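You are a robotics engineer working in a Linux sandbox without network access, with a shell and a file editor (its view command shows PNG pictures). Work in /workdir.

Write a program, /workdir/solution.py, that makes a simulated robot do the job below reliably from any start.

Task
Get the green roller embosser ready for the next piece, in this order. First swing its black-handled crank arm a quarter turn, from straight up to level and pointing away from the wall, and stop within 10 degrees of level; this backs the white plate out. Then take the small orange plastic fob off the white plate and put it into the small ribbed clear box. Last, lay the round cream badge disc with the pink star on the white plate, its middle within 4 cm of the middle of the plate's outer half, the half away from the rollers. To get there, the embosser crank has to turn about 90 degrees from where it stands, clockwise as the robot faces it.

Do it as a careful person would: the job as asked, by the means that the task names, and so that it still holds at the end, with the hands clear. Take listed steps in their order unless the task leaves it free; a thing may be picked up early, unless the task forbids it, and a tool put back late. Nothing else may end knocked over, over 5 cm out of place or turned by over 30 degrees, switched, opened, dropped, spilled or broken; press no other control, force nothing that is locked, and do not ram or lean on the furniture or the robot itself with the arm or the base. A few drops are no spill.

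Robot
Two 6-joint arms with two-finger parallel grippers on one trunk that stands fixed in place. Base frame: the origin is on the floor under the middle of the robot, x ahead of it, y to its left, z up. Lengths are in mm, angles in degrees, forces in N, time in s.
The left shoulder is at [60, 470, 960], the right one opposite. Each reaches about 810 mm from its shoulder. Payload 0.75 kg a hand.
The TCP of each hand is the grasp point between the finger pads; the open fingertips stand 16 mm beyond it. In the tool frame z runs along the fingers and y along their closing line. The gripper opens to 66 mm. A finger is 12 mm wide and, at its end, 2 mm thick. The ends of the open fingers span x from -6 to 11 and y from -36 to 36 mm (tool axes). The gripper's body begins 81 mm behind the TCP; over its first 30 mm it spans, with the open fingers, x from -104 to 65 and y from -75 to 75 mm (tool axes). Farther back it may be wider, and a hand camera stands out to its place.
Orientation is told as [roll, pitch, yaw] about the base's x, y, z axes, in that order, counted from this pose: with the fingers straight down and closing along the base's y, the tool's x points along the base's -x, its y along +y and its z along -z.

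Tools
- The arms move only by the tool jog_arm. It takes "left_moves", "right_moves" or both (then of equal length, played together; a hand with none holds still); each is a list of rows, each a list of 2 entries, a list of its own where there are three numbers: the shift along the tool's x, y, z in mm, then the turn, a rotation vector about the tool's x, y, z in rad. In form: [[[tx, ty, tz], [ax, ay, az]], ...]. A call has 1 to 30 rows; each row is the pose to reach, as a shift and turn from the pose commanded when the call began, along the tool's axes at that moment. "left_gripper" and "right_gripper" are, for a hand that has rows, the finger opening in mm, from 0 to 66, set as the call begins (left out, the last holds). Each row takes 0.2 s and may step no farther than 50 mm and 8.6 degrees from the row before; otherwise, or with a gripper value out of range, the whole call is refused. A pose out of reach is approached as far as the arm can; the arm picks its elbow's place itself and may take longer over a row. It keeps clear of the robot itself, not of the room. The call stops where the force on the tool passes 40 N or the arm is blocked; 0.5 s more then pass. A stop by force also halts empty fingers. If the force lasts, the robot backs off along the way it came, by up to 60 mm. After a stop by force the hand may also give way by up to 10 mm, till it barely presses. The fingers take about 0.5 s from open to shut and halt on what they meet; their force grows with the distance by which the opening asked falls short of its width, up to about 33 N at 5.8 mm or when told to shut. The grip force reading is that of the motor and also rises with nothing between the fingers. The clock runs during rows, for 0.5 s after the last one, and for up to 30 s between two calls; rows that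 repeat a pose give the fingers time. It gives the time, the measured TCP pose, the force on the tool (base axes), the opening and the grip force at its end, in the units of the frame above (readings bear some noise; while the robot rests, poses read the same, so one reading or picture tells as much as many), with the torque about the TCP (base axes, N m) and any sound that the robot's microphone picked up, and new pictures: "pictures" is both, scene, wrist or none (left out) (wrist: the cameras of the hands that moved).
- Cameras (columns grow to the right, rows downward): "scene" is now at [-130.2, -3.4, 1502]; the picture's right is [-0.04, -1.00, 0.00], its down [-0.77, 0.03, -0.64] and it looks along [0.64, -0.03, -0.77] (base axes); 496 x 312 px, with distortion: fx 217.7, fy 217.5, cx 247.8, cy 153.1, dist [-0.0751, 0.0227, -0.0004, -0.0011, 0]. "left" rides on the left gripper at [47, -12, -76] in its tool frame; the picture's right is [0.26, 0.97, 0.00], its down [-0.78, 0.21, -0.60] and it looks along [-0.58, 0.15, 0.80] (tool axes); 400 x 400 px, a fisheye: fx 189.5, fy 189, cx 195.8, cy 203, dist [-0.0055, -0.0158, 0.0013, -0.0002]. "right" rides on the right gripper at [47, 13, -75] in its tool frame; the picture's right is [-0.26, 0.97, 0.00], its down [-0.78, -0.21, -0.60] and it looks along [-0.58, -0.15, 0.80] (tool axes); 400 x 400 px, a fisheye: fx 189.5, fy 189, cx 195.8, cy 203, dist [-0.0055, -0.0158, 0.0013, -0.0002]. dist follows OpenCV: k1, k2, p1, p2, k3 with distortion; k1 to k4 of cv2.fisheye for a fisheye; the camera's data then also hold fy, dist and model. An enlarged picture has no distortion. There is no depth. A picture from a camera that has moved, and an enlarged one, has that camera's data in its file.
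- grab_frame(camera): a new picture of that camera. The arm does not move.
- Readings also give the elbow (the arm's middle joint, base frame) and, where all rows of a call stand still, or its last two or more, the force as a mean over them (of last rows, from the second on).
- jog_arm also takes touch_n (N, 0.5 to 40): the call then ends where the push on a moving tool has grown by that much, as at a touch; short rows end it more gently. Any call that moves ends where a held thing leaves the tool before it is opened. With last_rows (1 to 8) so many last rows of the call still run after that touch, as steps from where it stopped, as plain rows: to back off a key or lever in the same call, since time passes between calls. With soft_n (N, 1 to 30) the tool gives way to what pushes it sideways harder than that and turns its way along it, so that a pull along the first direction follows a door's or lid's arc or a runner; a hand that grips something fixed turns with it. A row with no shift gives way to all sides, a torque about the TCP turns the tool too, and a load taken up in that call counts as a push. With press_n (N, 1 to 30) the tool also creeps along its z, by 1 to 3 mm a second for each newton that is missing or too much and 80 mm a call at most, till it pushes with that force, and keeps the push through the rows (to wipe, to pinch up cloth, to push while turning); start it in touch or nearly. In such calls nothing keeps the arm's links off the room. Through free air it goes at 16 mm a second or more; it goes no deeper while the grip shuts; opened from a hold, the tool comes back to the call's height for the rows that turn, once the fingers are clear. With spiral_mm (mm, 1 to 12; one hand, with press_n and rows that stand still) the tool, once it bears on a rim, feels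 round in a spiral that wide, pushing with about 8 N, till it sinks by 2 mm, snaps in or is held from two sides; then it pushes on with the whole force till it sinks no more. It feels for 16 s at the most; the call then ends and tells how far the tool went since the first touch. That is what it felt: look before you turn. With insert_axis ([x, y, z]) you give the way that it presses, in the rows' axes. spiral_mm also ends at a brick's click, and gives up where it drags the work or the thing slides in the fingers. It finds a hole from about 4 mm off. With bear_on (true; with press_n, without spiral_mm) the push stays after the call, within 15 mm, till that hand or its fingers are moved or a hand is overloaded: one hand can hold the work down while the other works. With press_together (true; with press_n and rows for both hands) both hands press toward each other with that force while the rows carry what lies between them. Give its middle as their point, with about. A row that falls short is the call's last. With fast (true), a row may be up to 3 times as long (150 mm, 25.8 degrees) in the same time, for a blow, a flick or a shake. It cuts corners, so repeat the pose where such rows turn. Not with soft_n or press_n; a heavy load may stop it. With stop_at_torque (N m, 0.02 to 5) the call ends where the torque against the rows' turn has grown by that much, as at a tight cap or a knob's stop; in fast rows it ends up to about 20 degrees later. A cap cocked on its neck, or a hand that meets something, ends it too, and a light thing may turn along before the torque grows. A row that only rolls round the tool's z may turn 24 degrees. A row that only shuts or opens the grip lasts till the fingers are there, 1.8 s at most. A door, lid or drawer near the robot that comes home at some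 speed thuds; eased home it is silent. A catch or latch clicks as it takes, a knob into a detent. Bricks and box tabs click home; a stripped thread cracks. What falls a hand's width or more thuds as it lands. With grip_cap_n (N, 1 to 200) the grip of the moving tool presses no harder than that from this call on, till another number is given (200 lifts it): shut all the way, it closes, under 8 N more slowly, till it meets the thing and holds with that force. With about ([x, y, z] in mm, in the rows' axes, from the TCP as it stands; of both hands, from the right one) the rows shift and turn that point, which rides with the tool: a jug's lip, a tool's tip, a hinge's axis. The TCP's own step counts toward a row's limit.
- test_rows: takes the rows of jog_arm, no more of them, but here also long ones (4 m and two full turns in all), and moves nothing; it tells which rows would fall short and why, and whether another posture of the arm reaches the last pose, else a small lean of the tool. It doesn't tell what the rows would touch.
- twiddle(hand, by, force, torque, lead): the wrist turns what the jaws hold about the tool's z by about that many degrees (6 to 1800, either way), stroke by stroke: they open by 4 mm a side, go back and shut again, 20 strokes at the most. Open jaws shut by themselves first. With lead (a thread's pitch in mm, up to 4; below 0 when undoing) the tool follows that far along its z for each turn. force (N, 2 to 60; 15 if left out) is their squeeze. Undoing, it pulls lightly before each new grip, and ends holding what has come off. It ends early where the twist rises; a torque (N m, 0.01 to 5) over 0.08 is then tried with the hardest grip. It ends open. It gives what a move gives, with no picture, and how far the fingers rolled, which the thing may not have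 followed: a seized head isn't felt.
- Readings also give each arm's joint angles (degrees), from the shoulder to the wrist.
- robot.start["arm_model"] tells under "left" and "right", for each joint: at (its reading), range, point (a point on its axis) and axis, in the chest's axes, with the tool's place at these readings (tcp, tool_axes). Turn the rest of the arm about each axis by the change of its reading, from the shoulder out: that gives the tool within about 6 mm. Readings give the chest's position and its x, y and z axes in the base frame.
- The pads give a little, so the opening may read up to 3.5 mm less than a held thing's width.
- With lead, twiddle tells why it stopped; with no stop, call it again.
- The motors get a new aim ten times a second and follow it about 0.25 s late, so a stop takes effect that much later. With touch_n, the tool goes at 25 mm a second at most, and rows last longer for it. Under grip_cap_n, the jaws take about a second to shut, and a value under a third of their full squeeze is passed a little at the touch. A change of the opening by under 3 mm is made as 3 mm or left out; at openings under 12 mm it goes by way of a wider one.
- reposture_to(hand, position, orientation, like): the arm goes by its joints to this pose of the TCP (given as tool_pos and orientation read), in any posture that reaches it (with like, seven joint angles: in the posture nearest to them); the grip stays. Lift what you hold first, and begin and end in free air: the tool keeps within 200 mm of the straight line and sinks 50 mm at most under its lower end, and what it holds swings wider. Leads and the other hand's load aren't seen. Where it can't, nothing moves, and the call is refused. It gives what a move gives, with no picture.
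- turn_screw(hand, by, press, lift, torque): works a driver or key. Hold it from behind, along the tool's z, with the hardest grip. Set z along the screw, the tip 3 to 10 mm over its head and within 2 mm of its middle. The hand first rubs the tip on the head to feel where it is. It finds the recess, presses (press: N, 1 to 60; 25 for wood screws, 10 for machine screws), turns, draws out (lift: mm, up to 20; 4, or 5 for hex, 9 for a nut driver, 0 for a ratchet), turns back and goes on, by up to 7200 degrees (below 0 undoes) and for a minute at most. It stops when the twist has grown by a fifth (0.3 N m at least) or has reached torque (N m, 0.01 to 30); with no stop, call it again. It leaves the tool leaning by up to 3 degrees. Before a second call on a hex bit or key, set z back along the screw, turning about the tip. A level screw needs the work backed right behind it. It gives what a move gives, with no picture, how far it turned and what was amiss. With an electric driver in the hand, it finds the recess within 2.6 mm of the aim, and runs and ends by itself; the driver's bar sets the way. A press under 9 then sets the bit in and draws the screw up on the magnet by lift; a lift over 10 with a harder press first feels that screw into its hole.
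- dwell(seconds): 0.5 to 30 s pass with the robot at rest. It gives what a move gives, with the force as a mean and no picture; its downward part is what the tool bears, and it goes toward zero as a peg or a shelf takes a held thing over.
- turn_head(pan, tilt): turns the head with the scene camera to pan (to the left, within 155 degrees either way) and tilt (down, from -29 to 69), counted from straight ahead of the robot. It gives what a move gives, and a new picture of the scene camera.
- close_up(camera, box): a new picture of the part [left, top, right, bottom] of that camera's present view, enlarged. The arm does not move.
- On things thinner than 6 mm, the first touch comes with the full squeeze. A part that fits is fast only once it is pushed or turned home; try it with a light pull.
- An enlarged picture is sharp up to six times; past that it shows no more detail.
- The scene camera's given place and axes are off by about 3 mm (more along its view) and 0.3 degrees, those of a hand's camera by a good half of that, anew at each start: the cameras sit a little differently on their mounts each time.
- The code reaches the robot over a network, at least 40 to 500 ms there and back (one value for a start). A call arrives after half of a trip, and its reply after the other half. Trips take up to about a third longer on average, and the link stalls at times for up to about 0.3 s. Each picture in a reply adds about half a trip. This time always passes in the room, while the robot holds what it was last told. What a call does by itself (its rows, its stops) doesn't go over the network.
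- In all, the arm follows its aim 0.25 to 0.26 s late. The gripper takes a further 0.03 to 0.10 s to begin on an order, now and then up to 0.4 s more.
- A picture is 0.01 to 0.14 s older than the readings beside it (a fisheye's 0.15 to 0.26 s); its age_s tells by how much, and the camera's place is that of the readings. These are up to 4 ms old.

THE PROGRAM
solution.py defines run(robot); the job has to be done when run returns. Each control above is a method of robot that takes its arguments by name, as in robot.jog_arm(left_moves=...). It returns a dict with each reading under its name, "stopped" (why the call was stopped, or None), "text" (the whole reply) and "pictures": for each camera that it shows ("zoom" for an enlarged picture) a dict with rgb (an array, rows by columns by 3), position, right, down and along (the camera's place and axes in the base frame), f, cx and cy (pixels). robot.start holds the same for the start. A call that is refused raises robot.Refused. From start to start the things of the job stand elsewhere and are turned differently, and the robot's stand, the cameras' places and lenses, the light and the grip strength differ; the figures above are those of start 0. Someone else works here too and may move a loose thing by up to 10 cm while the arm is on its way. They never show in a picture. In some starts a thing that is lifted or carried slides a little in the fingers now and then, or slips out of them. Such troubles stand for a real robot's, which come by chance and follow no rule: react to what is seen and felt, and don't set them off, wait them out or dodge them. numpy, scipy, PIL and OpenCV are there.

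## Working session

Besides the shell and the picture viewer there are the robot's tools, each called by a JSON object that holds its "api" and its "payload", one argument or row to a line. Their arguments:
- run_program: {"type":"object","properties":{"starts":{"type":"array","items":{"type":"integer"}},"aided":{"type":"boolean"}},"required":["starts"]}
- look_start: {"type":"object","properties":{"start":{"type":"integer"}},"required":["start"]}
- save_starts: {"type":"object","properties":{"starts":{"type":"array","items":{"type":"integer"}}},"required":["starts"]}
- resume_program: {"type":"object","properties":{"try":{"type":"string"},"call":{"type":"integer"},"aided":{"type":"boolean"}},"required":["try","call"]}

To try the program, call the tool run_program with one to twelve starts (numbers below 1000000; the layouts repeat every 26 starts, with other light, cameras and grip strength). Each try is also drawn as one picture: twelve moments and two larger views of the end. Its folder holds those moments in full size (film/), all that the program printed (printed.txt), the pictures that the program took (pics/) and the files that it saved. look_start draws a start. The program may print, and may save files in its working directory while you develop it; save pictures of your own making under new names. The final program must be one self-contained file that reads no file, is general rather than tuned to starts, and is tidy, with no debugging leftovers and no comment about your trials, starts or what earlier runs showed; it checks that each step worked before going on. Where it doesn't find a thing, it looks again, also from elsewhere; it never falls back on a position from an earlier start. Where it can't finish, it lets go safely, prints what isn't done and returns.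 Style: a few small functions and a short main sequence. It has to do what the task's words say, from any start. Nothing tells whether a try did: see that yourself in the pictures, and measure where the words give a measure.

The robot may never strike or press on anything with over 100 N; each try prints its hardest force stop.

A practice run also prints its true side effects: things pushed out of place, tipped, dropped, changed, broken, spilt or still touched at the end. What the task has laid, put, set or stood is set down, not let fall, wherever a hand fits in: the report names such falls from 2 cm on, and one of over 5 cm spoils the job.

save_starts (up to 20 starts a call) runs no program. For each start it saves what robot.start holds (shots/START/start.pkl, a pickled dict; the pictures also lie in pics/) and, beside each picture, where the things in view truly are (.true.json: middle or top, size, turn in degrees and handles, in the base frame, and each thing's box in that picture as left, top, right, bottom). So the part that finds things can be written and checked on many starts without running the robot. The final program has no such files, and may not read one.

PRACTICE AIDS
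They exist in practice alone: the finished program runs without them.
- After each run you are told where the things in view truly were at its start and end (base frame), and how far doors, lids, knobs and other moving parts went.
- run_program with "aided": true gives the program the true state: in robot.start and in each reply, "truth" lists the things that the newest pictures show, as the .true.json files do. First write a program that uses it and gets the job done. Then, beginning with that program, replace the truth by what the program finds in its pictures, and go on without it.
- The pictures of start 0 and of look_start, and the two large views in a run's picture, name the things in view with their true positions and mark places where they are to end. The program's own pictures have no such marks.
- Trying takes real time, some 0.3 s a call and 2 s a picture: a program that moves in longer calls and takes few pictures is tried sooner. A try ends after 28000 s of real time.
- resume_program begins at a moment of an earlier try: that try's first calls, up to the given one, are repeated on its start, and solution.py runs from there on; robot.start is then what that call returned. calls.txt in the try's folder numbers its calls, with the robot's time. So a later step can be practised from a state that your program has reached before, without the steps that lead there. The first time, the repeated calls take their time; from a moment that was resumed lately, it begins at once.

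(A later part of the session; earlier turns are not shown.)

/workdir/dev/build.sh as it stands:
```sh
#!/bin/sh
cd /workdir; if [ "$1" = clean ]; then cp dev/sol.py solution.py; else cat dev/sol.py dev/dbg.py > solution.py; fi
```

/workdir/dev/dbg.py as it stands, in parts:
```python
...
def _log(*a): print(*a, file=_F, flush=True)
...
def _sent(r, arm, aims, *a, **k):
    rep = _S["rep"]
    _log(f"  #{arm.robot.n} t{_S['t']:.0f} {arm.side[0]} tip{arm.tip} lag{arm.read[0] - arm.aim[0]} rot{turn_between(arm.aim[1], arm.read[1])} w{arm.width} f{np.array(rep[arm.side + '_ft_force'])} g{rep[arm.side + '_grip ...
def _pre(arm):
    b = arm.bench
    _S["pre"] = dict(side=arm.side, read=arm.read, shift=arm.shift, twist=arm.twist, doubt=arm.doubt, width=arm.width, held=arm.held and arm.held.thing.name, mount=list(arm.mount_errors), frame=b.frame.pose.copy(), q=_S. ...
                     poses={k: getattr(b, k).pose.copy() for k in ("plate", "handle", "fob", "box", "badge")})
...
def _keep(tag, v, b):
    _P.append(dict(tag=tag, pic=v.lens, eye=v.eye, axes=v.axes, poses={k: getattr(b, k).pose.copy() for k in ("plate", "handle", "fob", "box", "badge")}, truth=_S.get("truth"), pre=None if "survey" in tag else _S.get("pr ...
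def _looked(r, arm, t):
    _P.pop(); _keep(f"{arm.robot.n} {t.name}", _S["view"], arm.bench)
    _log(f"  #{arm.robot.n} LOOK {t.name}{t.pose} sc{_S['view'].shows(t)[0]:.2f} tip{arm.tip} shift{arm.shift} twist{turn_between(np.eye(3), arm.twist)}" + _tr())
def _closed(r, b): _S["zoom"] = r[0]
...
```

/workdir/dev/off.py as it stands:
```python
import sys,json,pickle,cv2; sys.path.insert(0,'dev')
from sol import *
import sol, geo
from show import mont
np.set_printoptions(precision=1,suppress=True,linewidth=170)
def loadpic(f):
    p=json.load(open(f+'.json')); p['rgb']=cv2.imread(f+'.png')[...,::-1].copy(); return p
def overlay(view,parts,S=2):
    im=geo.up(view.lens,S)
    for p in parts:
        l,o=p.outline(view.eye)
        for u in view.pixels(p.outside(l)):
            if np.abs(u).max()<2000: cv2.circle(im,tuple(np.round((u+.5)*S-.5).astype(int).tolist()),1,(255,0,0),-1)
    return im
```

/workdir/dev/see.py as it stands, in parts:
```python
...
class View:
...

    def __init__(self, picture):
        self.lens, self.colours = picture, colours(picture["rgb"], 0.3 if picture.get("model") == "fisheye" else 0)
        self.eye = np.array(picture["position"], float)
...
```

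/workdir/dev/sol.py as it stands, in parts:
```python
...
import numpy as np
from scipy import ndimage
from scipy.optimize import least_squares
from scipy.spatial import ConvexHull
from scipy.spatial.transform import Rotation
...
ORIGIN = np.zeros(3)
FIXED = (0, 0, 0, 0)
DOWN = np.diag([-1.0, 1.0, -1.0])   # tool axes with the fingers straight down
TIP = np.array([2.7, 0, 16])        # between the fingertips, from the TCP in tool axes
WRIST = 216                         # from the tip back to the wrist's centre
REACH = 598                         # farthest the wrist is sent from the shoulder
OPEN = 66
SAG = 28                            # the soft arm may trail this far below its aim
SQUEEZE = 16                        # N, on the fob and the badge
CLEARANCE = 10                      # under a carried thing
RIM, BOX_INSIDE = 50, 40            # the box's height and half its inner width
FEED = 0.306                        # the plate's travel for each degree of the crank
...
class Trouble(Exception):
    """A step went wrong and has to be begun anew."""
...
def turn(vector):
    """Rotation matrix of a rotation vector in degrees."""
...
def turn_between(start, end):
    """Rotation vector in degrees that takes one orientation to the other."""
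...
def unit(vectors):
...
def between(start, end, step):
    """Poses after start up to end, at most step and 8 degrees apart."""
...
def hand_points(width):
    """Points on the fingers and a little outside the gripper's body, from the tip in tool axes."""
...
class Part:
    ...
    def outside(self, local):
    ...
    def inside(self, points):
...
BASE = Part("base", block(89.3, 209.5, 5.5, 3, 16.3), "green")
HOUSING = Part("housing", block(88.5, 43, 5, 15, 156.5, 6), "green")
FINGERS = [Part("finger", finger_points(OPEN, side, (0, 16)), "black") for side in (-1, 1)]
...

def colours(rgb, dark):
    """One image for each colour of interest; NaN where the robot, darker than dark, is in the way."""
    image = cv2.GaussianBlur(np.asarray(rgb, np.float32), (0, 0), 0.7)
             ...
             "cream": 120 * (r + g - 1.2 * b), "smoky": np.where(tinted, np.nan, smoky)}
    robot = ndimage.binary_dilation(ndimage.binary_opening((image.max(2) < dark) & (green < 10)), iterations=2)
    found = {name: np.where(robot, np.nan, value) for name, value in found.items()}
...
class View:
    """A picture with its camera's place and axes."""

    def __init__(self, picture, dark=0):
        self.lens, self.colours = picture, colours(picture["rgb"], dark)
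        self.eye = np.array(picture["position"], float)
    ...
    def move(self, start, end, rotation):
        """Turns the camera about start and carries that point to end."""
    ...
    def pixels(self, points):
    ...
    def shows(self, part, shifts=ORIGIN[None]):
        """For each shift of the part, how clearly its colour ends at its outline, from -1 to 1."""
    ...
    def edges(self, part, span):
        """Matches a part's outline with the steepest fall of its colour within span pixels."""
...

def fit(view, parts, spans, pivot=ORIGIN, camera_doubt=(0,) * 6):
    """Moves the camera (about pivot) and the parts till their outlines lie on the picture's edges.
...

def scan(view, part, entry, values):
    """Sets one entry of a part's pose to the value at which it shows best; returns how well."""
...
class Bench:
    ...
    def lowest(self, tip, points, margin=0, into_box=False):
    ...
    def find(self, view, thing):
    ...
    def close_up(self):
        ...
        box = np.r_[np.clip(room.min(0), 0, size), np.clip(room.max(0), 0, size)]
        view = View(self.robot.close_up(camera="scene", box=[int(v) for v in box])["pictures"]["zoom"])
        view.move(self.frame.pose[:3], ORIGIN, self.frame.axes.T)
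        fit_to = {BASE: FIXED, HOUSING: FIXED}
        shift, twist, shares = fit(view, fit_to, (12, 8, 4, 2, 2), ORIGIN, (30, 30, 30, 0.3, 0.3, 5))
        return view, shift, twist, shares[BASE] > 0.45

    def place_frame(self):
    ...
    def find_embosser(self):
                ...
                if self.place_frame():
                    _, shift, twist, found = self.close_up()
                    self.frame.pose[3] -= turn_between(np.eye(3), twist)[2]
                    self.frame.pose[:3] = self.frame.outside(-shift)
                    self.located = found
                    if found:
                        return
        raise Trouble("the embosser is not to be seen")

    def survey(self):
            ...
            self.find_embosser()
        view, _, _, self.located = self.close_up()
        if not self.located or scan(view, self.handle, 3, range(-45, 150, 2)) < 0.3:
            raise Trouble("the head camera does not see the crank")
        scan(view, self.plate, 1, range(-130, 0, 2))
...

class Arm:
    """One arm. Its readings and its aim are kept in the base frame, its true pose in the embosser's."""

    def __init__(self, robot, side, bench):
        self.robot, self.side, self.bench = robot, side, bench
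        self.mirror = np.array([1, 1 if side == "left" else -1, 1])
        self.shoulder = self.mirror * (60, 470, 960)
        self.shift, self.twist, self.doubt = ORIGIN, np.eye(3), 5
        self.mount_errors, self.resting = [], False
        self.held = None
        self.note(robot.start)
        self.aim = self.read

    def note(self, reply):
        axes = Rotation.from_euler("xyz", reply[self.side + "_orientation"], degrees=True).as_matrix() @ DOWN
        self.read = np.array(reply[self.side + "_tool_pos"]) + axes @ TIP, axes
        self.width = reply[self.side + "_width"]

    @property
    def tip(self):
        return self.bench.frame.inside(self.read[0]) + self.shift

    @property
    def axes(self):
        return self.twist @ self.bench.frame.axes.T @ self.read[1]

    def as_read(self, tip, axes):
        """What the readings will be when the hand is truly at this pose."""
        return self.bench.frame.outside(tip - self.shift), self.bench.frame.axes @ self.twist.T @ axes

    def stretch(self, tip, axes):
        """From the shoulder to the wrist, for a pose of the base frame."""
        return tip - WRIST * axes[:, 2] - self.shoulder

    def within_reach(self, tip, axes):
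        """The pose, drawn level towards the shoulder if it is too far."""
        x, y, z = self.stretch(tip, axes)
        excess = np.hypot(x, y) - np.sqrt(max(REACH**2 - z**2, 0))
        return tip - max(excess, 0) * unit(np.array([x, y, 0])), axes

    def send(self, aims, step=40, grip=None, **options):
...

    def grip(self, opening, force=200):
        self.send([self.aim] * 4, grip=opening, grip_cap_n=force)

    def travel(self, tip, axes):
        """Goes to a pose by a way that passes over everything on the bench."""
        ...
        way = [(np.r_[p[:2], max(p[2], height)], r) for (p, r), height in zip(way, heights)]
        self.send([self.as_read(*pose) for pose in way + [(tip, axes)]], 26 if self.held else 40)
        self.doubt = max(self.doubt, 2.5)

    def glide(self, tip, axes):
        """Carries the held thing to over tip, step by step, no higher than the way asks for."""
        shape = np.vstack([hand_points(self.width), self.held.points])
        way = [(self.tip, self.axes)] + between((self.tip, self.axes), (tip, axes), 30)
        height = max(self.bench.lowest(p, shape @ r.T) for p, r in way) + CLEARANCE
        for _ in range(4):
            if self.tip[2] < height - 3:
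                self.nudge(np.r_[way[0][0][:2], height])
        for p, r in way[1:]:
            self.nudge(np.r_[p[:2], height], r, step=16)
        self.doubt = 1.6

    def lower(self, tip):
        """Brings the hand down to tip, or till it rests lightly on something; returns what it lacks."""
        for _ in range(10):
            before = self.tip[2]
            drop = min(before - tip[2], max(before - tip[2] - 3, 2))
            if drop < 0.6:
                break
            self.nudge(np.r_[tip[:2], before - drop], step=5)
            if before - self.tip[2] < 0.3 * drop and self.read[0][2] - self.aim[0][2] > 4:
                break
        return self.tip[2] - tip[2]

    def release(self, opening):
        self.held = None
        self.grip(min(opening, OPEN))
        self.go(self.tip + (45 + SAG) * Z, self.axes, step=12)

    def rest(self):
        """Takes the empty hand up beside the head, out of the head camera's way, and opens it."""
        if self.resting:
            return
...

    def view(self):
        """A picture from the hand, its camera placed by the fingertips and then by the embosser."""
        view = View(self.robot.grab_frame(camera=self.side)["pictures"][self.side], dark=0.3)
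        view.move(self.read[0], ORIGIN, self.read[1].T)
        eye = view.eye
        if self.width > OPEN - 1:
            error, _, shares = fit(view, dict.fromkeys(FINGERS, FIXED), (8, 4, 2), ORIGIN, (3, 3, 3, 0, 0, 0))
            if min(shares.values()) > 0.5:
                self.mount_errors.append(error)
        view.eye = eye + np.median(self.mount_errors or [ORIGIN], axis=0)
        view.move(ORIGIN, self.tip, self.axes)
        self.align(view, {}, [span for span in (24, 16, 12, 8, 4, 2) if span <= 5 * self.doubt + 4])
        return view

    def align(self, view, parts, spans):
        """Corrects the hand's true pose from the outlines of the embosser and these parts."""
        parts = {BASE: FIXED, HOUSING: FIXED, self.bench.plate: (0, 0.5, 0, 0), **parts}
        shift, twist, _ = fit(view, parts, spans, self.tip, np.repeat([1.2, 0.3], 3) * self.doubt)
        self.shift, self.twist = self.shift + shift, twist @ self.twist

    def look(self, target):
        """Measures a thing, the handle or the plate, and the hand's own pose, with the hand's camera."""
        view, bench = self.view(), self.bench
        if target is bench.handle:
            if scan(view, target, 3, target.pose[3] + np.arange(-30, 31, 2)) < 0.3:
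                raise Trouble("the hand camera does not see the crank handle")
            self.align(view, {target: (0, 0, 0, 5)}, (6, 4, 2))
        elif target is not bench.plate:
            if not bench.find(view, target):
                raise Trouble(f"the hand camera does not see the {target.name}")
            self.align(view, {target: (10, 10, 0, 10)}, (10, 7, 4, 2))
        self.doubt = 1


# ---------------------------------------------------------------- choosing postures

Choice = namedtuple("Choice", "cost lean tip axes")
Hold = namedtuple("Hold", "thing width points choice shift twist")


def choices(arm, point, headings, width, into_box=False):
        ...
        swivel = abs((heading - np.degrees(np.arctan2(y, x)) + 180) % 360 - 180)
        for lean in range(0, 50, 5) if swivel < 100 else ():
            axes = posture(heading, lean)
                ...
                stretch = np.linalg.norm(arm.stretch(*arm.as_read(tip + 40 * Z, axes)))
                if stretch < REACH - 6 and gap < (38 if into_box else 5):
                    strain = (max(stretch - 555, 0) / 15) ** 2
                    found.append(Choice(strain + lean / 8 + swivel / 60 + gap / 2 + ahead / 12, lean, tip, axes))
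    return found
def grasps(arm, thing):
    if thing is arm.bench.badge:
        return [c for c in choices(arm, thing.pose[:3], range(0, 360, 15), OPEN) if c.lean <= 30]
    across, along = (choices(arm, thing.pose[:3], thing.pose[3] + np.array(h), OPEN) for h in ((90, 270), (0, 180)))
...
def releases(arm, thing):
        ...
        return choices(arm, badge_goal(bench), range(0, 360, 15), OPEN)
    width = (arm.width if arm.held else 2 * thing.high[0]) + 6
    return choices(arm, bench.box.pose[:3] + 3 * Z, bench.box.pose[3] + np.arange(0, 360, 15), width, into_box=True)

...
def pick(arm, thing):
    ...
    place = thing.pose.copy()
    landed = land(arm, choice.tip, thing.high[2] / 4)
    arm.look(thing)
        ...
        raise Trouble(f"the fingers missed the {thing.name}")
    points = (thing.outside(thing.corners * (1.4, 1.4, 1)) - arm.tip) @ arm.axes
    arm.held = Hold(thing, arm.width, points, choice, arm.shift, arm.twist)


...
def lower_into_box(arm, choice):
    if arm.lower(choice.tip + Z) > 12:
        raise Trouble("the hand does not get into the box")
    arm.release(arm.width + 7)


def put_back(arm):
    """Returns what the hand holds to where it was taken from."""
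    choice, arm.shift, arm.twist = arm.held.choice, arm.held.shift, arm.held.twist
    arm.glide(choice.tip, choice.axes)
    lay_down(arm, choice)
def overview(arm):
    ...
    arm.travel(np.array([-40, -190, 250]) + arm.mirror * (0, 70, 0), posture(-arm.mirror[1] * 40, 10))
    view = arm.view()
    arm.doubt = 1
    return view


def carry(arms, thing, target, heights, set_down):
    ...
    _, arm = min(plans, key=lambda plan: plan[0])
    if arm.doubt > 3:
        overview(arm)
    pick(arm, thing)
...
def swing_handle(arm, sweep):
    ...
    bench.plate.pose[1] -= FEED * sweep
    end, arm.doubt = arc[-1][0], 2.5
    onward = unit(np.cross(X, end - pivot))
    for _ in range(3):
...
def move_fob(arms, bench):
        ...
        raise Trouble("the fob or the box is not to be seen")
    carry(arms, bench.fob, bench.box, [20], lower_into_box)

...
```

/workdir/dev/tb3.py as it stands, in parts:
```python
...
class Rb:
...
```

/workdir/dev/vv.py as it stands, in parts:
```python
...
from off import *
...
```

```bash
cd /workdir; cp dev/sol.py dev/sol_v2.py; python3 - <<'E'
s=open('dev/sol.py').read()
def rep(a,b,n=1):
    global s
    assert s.count(a)==n,(a,s.count(a)); s=s.replace(a,b)
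def cut(a,b,new):
    global s
    i=s.index(a); j=s.index(b,i); s=s[:i]+new+s[j:]

rep('''WRIST = 216                         # from the tip back to the wrist's centre
''','''WRIST = 216                         # from the tip back to the wrist's centre
LINK = 303                          # from the elbow to the shoulder, and to the wrist
''')
rep("CLEARANCE = 10 ","CLEARANCE = 8  ")
rep("RIM, BOX_INSIDE = 50, 40            # the box's height and half its inner width",
    "RIM, BOX_INSIDE = 50, 37            # the box's height, and how far from its middle the fingers may go")

# fit: matrix doubt, returns change and remaining covariance
cut("def fit(view","def scan(",'''Fit = namedtuple("Fit", "change covariance shares")


def fit(view, parts, spans, pivot=ORIGIN, camera_doubt=np.zeros((6, 0))):
    """Moves the camera (about pivot) and the parts till their outlines lie on the picture's edges.

    parts maps each part to the doubt in its pose; the columns of camera_doubt are the shifts and
    turns that the camera may be off by. Returns the camera's change, the covariance that is left
    of it, and for each part the share of its outline that was matched.
    """
    part_doubt = np.diag(np.concatenate(list(parts.values())))
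    doubt = block_diag(camera_doubt, part_doubt[:, part_doubt.any(0)])
    guess, eye, axes = np.concatenate([np.zeros(6), *(part.pose for part in parts)]), view.eye, view.axes

    def apply(step):
        state = guess + doubt @ step
        view.eye, view.axes = eye, axes
        view.move(pivot, pivot + state[:3], turn(state[3:6]))
        for part, pose in zip(parts, state[6:].reshape(-1, 4)):
            part.pose = pose
        return state[:6]

    def misses(part):
        local, seen, normals, _ = matches[part]
        return np.sum((view.pixels(part.outside(local)) - seen) * normals, 1)

    def cost(step, scale):
        apply(step)
        miss = np.concatenate([misses(part) for part in parts]) / scale
        return np.r_[miss / np.sqrt(1 + miss**2) / 2, step]

    step = np.zeros(doubt.shape[1])
    for span in spans:
        matches = {part: view.edges(part, span) for part in parts}
        result = least_squares(cost, step, args=(span / 2,), max_nfev=8)
        step = result.x
        change = apply(step)
    covariance = doubt[:6] @ np.linalg.solve(result.jac.T @ result.jac, doubt[:6].T)
    return Fit(change, covariance, {part: np.sum(np.abs(misses(part)) < 1.5) / matches[part][3] for part in parts})


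''')
rep("from scipy import ndimage\n","from scipy import ndimage\nfrom scipy.linalg import block_diag\n")
rep('''        view = View(self.robot.close_up(camera="scene", box=[int(v) for v in box])["pictures"]["zoom"])
        view.move(self.frame.pose[:3], ORIGIN, self.frame.axes.T)
        fit_to = {BASE: FIXED, HOUSING: FIXED}
        shift, twist, shares = fit(view, fit_to, (12, 8, 4, 2, 2), ORIGIN, (30, 30, 30, 0.3, 0.3, 5))
        return view, shift, twist, shares[BASE] > 0.45
''','''        view = View(self.robot.close_up(camera="scene", box=[int(v) for v in box])["pictures"]["zoom"])
        view.move(self.frame.pose[:3], ORIGIN, self.frame.axes.T)
        doubt = np.diag([2, 2, 2, 0.1, 0.1, 0.2] if self.located else [40, 40, 40, 0.4, 0.4, 6])
        return view, fit(view, {BASE: FIXED, HOUSING: FIXED}, (12, 8, 4, 2, 2), ORIGIN, doubt)
''')
rep('''                    _, shift, twist, found = self.close_up()
                    self.frame.pose[3] -= turn_between(np.eye(3), twist)[2]
                    self.frame.pose[:3] = self.frame.outside(-shift)
                    self.located = found
                    if found:
                        return
''','''                    _, (change, _, shares) = self.close_up()
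                    self.frame.pose[3] -= change[5]
                    self.frame.pose[:3] = self.frame.outside(-change[:3])
                    self.located = shares[BASE] > 0.45
                    if self.located:
                        return
''')
rep('''        view, _, _, self.located = self.close_up()
        if not self.located or scan(view, self.handle, 3, range(-45, 150, 2)) < 0.3:
''','''        view, _ = self.close_up()
        if scan(view, self.handle, 3, range(-45, 150, 2)) < 0.3:
''')
rep('''    def __init__(self, picture, dark=0):
        self.lens, self.colours = picture, colours(picture["rgb"], dark)''','''    def __init__(self, picture):
        self.lens, self.colours = picture, colours(picture["rgb"])''')
rep('''def colours(rgb, dark):
    """One image for each colour of interest; NaN where the robot, darker than dark, is in the way."""''','''def colours(rgb):
    """One image for each colour of interest; NaN where the black robot is in the way."""''')
rep("image.max(2) < dark","image.max(2) < 0.3")

cut("class Arm:","    def stretch(",'''class Arm:
    """One arm. Its readings and its aim are kept in the base frame, its true pose in the embosser's.

    The true pose differs from the readings by twelve errors, which each picture helps to estimate:
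    an offset of each joint, and a shift and turn of the whole hand.
    """

    def __init__(self, robot, side, bench):
        self.robot, self.side, self.bench = robot, side, bench
        self.mirror = np.array([1, 1 if side == "left" else -1, 1])
        self.shoulder = self.mirror * (60, 470, 960)
        self.errors, self.covariance = np.zeros(12), np.diag(np.repeat([1.5, 3, 6, 0.5], 3) ** 2)
        self.mount_errors, self.held = [], None
        self.sighted = self.resting = False
        self.note(robot.start)
        self.aim = self.read

    def note(self, reply):
        axes = Rotation.from_euler("xyz", reply[self.side + "_orientation"], degrees=True).as_matrix() @ DOWN
        self.read = np.array(reply[self.side + "_tool_pos"]) + axes @ TIP, axes
        self.width, self.borne = reply[self.side + "_width"], reply[self.side + "_ft_force"][2]

    def effects(self, tip, axes):
        """How each error shifts and turns the hand when it is read at this pose."""
        reach = self.stretch(tip, axes)
        across, wrist = unit(np.cross(Z, reach)), self.shoulder + reach
        elbow = self.shoulder + reach / 2 + np.sqrt(max(LINK**2 - reach @ reach / 4, 0)) * np.cross(unit(reach), across)
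        forearm = unit(wrist - elbow)
        centres = np.array([self.shoulder, self.shoulder, elbow, wrist, wrist, wrist])
        joints = np.array([Z, across, across, forearm, unit(np.cross(forearm, axes[:, 2])), axes[:, 2]])
        to_frame = self.bench.frame.axes
        return np.r_[np.c_[np.radians(np.cross(joints, tip - centres)) @ to_frame, joints @ to_frame], np.eye(6)].T

    @property
    def tip(self):
        return self.bench.frame.inside(self.read[0]) + self.effects(*self.read)[:3] @ self.errors

    @property
    def axes(self):
        return turn(self.effects(*self.read)[3:] @ self.errors) @ self.bench.frame.axes.T @ self.read[1]

    def as_read(self, tip, axes):
        """What the readings will be when the hand is truly at this pose."""
        frame, error = self.bench.frame, np.zeros(6)
        for _ in range(4):
            read = frame.outside(tip - error[:3]), frame.axes @ turn(-error[3:]) @ axes
            error = self.effects(*read) @ self.errors
        return read

    def doubt_more(self, amount):
        self.covariance = self.covariance + np.diag(amount * np.repeat([0, 0, 1, 0.25], 3)) ** 2

''')
rep('''    def grip(self, opening, force=200):
        self.send([self.aim] * 4, grip=opening, grip_cap_n=force)
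''','''    def grip(self, opening, force=200):
        """Moves the fingers, with the arm aimed where it stands so that it does not creep meanwhile."""
        self.send([(self.read[0] + 2 * Z, self.read[1])] * 4, grip=opening, grip_cap_n=force)
''')
rep('''        self.send([self.as_read(*pose) for pose in way + [(tip, axes)]], 26 if self.held else 40)
        self.doubt = max(self.doubt, 2.5)
''','''        self.send([self.as_read(*pose) for pose in way + [(tip, axes)]])
        self.doubt_more(2)
''')
cut("    def glide(","    def rest(",'''    def glide(self, tip, axes):
        """Carries the held thing to over tip, step by step, no higher than the way asks for."""
        way = [(self.tip, self.axes)] + between((self.tip, self.axes), (tip, axes), 30)
        shapes = (hand_points(self.width), 0), (self.held.points, 12)
        height = CLEARANCE + max(self.bench.lowest(p, shape @ r.T, margin) for p, r in way for shape, margin in shapes)
        for _ in range(5):
            if self.tip[2] < height - 2:
                self.nudge(np.r_[way[0][0][:2], height])
        for p, r in way[1:]:
            self.nudge(np.r_[p[:2], height], r, step=16)
        self.doubt_more(1)

    def lower(self, tip):
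        """Brings the hand down to tip, or till it rests lightly on something; returns what it lacks."""
        for _ in range(12):
            before = self.tip[2]
            drop = min(before - tip[2], max(before - tip[2] - 3, 2))
            if drop < 0.6:
                break
            self.nudge(np.r_[tip[:2], before - drop], step=5)
            if before - self.tip[2] < 0.7 * drop and self.borne > 9.5:
                break
        return self.tip[2] - tip[2]

    def release(self, *openings):
        """Opens the fingers and takes the hand up."""
        self.held = None
        for opening in openings:
            self.grip(min(opening, OPEN))
        self.go(self.tip + (45 + SAG) * Z, self.axes, step=12)

''')
cut("    def view(self):","# ---------------------------------------------------------------- choosing",'''    def view(self):
        """A picture from the hand, its camera placed by the fingertips and then by the embosser."""
        view = View(self.robot.grab_frame(camera=self.side)["pictures"][self.side])
        view.move(self.read[0], ORIGIN, self.read[1].T)
        eye = view.eye
        if self.width > OPEN - 1:
            change, _, shares = fit(view, dict.fromkeys(FINGERS, FIXED), (8, 4, 2), ORIGIN, 4 * np.eye(6, 3))
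            if min(shares.values()) > 0.5:
                self.mount_errors.append(change[:3])
        view.eye = eye + np.median(self.mount_errors or [ORIGIN], axis=0)
        view.move(ORIGIN, self.tip, self.axes)
        self.align(view, {}, (12, 8, 4, 2) if self.sighted else (32, 24, 16, 12, 8, 4, 2))
        self.sighted = True
        return view

    def align(self, view, parts, spans):
        """Corrects the arm's errors from the outlines of the embosser and these parts."""
        self.doubt_more(0.5)
        parts = {BASE: FIXED, HOUSING: FIXED, self.bench.plate: (0, 0.7, 0, 0), **parts}
        effects = self.effects(*self.read)
        before = effects @ self.covariance @ effects.T
        change, after, _ = fit(view, parts, spans, self.tip, np.linalg.cholesky(before))
        gain = self.covariance @ effects.T @ np.linalg.inv(before)
        self.errors = self.errors + gain @ change
        self.covariance = self.covariance - gain @ (before - after) @ gain.T

    def look(self, target):
        """Measures the hand's own pose and its target; the clear box shows better to the head camera."""
        view, bench = self.view(), self.bench
        if target is bench.handle:
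            if scan(view, target, 3, target.pose[3] + np.arange(-30, 31, 2)) < 0.3:
                raise Trouble("the hand camera does not see the crank handle")
            self.align(view, {target: (0, 0, 0, 6)}, (6, 4, 2))
        elif target is bench.box:
            if not bench.find(bench.close_up()[0], target):
                raise Trouble("the head camera does not see the box")
        elif target is not bench.plate:
            if not bench.find(view, target):
                raise Trouble(f"the hand camera does not see the {target.name}")
            self.align(view, {target: (12, 12, 0, 12)}, (10, 7, 4, 2))


''')
rep('"thing width points choice shift twist"','"thing width points choice"')
rep("for lean in range(0, 50, 5) if swivel < 100 else ():","for lean in range(-40, 50, 5) if swivel < 100 else ():")
rep("Choice(strain + lean / 8 + swivel","Choice(strain + abs(lean) / 8 + swivel")
rep("if c.lean <= 30]","if abs(c.lean) <= 30]")
rep("bench.box.pose[:3] + 3 * Z, bench.box","bench.box.pose[:3] + 12 * Z, bench.box")
rep("gap < (38 if into_box else 5)","gap < (32 if into_box else 5)")
rep("else 2 * thing.high[0]) + 6","else 2 * thing.high[0]) + 7")
rep('''    points = (thing.outside(thing.corners * (1.4, 1.4, 1)) - arm.tip) @ arm.axes
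    arm.held = Hold(thing, arm.width, points, choice, arm.shift, arm.twist)
''','''    arm.held = Hold(thing, arm.width, (thing.outside(thing.corners) - arm.tip) @ arm.axes, choice)
''')
rep("thing.high[2] / 4)","thing.high[2] / 3)")
rep('''    if arm.lower(choice.tip + Z) > 12:
        raise Trouble("the hand does not get into the box")
    arm.release(arm.width + 7)
''','''    """Lets go with a narrow opening, and narrows it again so that the fingers cannot wedge in the box."""
    if arm.lower(choice.tip) > 12:
        raise Trouble("the hand does not get into the box")
    arm.release(arm.width + 7, arm.width + 3)
''')
rep('''    choice, arm.shift, arm.twist = arm.held.choice, arm.held.shift, arm.held.twist
''','''    choice = arm.held.choice
''')
rep('''    view = arm.view()
    arm.doubt = 1
    return view
''','''    return arm.view()
''')
rep("    if arm.doubt > 3:\n","    if not arm.sighted:\n",2)
rep('''    end, arm.doubt = arc[-1][0], 2.5
''','''    end = arc[-1][0]
''')
rep("[20], lower_into_box","[15], lower_into_box")
open('dev/sol.py','w').write(s)

d=open('dev/dbg.py').read()
d=d.replace('shift=arm.shift, twist=arm.twist, doubt=arm.doubt,','errors=arm.errors, cov=arm.covariance, sighted=arm.sighted,')
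d=d.replace('(_S["arm"].shift, _S["arm"].twist)','(_e(_S["arm"])[:3], turn(_e(_S["arm"])[3:]))')
d=d.replace("def _pre(arm):","def _e(arm): return arm.effects(*arm.read) @ arm.errors\ndef _pre(arm):\n    _S['e0'] = _e(arm)")
d=d.replace('''shift{arm.shift} twist{turn_between(np.eye(3), arm.twist)}"''','''e{_e(arm)} d{_e(arm) - _S['e0']}"''')
d=d.replace('''    _log(f"  #{arm.robot.n} LOOK {t.name}{t.pose} sc{_S['view'].shows(t)[0]:.2f}''','''    if t.name == "box": _keep(f"{arm.robot.n} survey", _S["zoom"], arm.bench)
    _log(f"  #{arm.robot.n} LOOK {t.name}{t.pose} sc{_S['zoom' if t.name == 'box' else 'view'].shows(t)[0]:.2f}''')
d=d.replace(''' rot{turn_between(arm.aim[1], arm.read[1])}''','').replace(''' g{rep[arm.side + '_grip_force']}''','')
open('dev/dbg.py','w').write(d)
E
sed -i 's/sol.View(p\[.pic.\],0.3)/sol.View(p["pic"])/' dev/vv.py
grep -n "doubt\b" dev/sol.py | grep -v "_doubt" | head -20; python3 dev/tplan.py
```

```text
251:        state = guess + doubt @ step
267:    step = np.zeros(doubt.shape[1])
273:    covariance = doubt[:6] @ np.linalg.solve(result.jac.T @ result.jac, doubt[:6].T)
368:        doubt = np.diag([2, 2, 2, 0.1, 0.1, 0.2] if self.located else [40, 40, 40, 0.4, 0.4, 6])
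369:        return view, fit(view, {BASE: FIXED, HOUSING: FIXED}, (12, 8, 4, 2, 2), ORIGIN, doubt)Traceback (most recent call last):
  File "/workdir/dev/tplan.py", line 9, in <module>
    arms=[Arm(R,s,b) for s in('left','right')]; print(piv)
          ~~~^^^^^^^
  File "/workdir/dev/sol.py", line 432, in __init__
    self.note(robot.start)
    ~~~~~~~~~^^^^^^^^^^^^^
  File "/workdir/dev/sol.py", line 438, in note
    self.width, self.borne = reply[self.side + "_width"], reply[self.side + "_ft_force"][2]
                                                          ~~~~~^^^^^^^^^^^^^^^^^^^^^^^^^
KeyError: 'left_ft_force'
```

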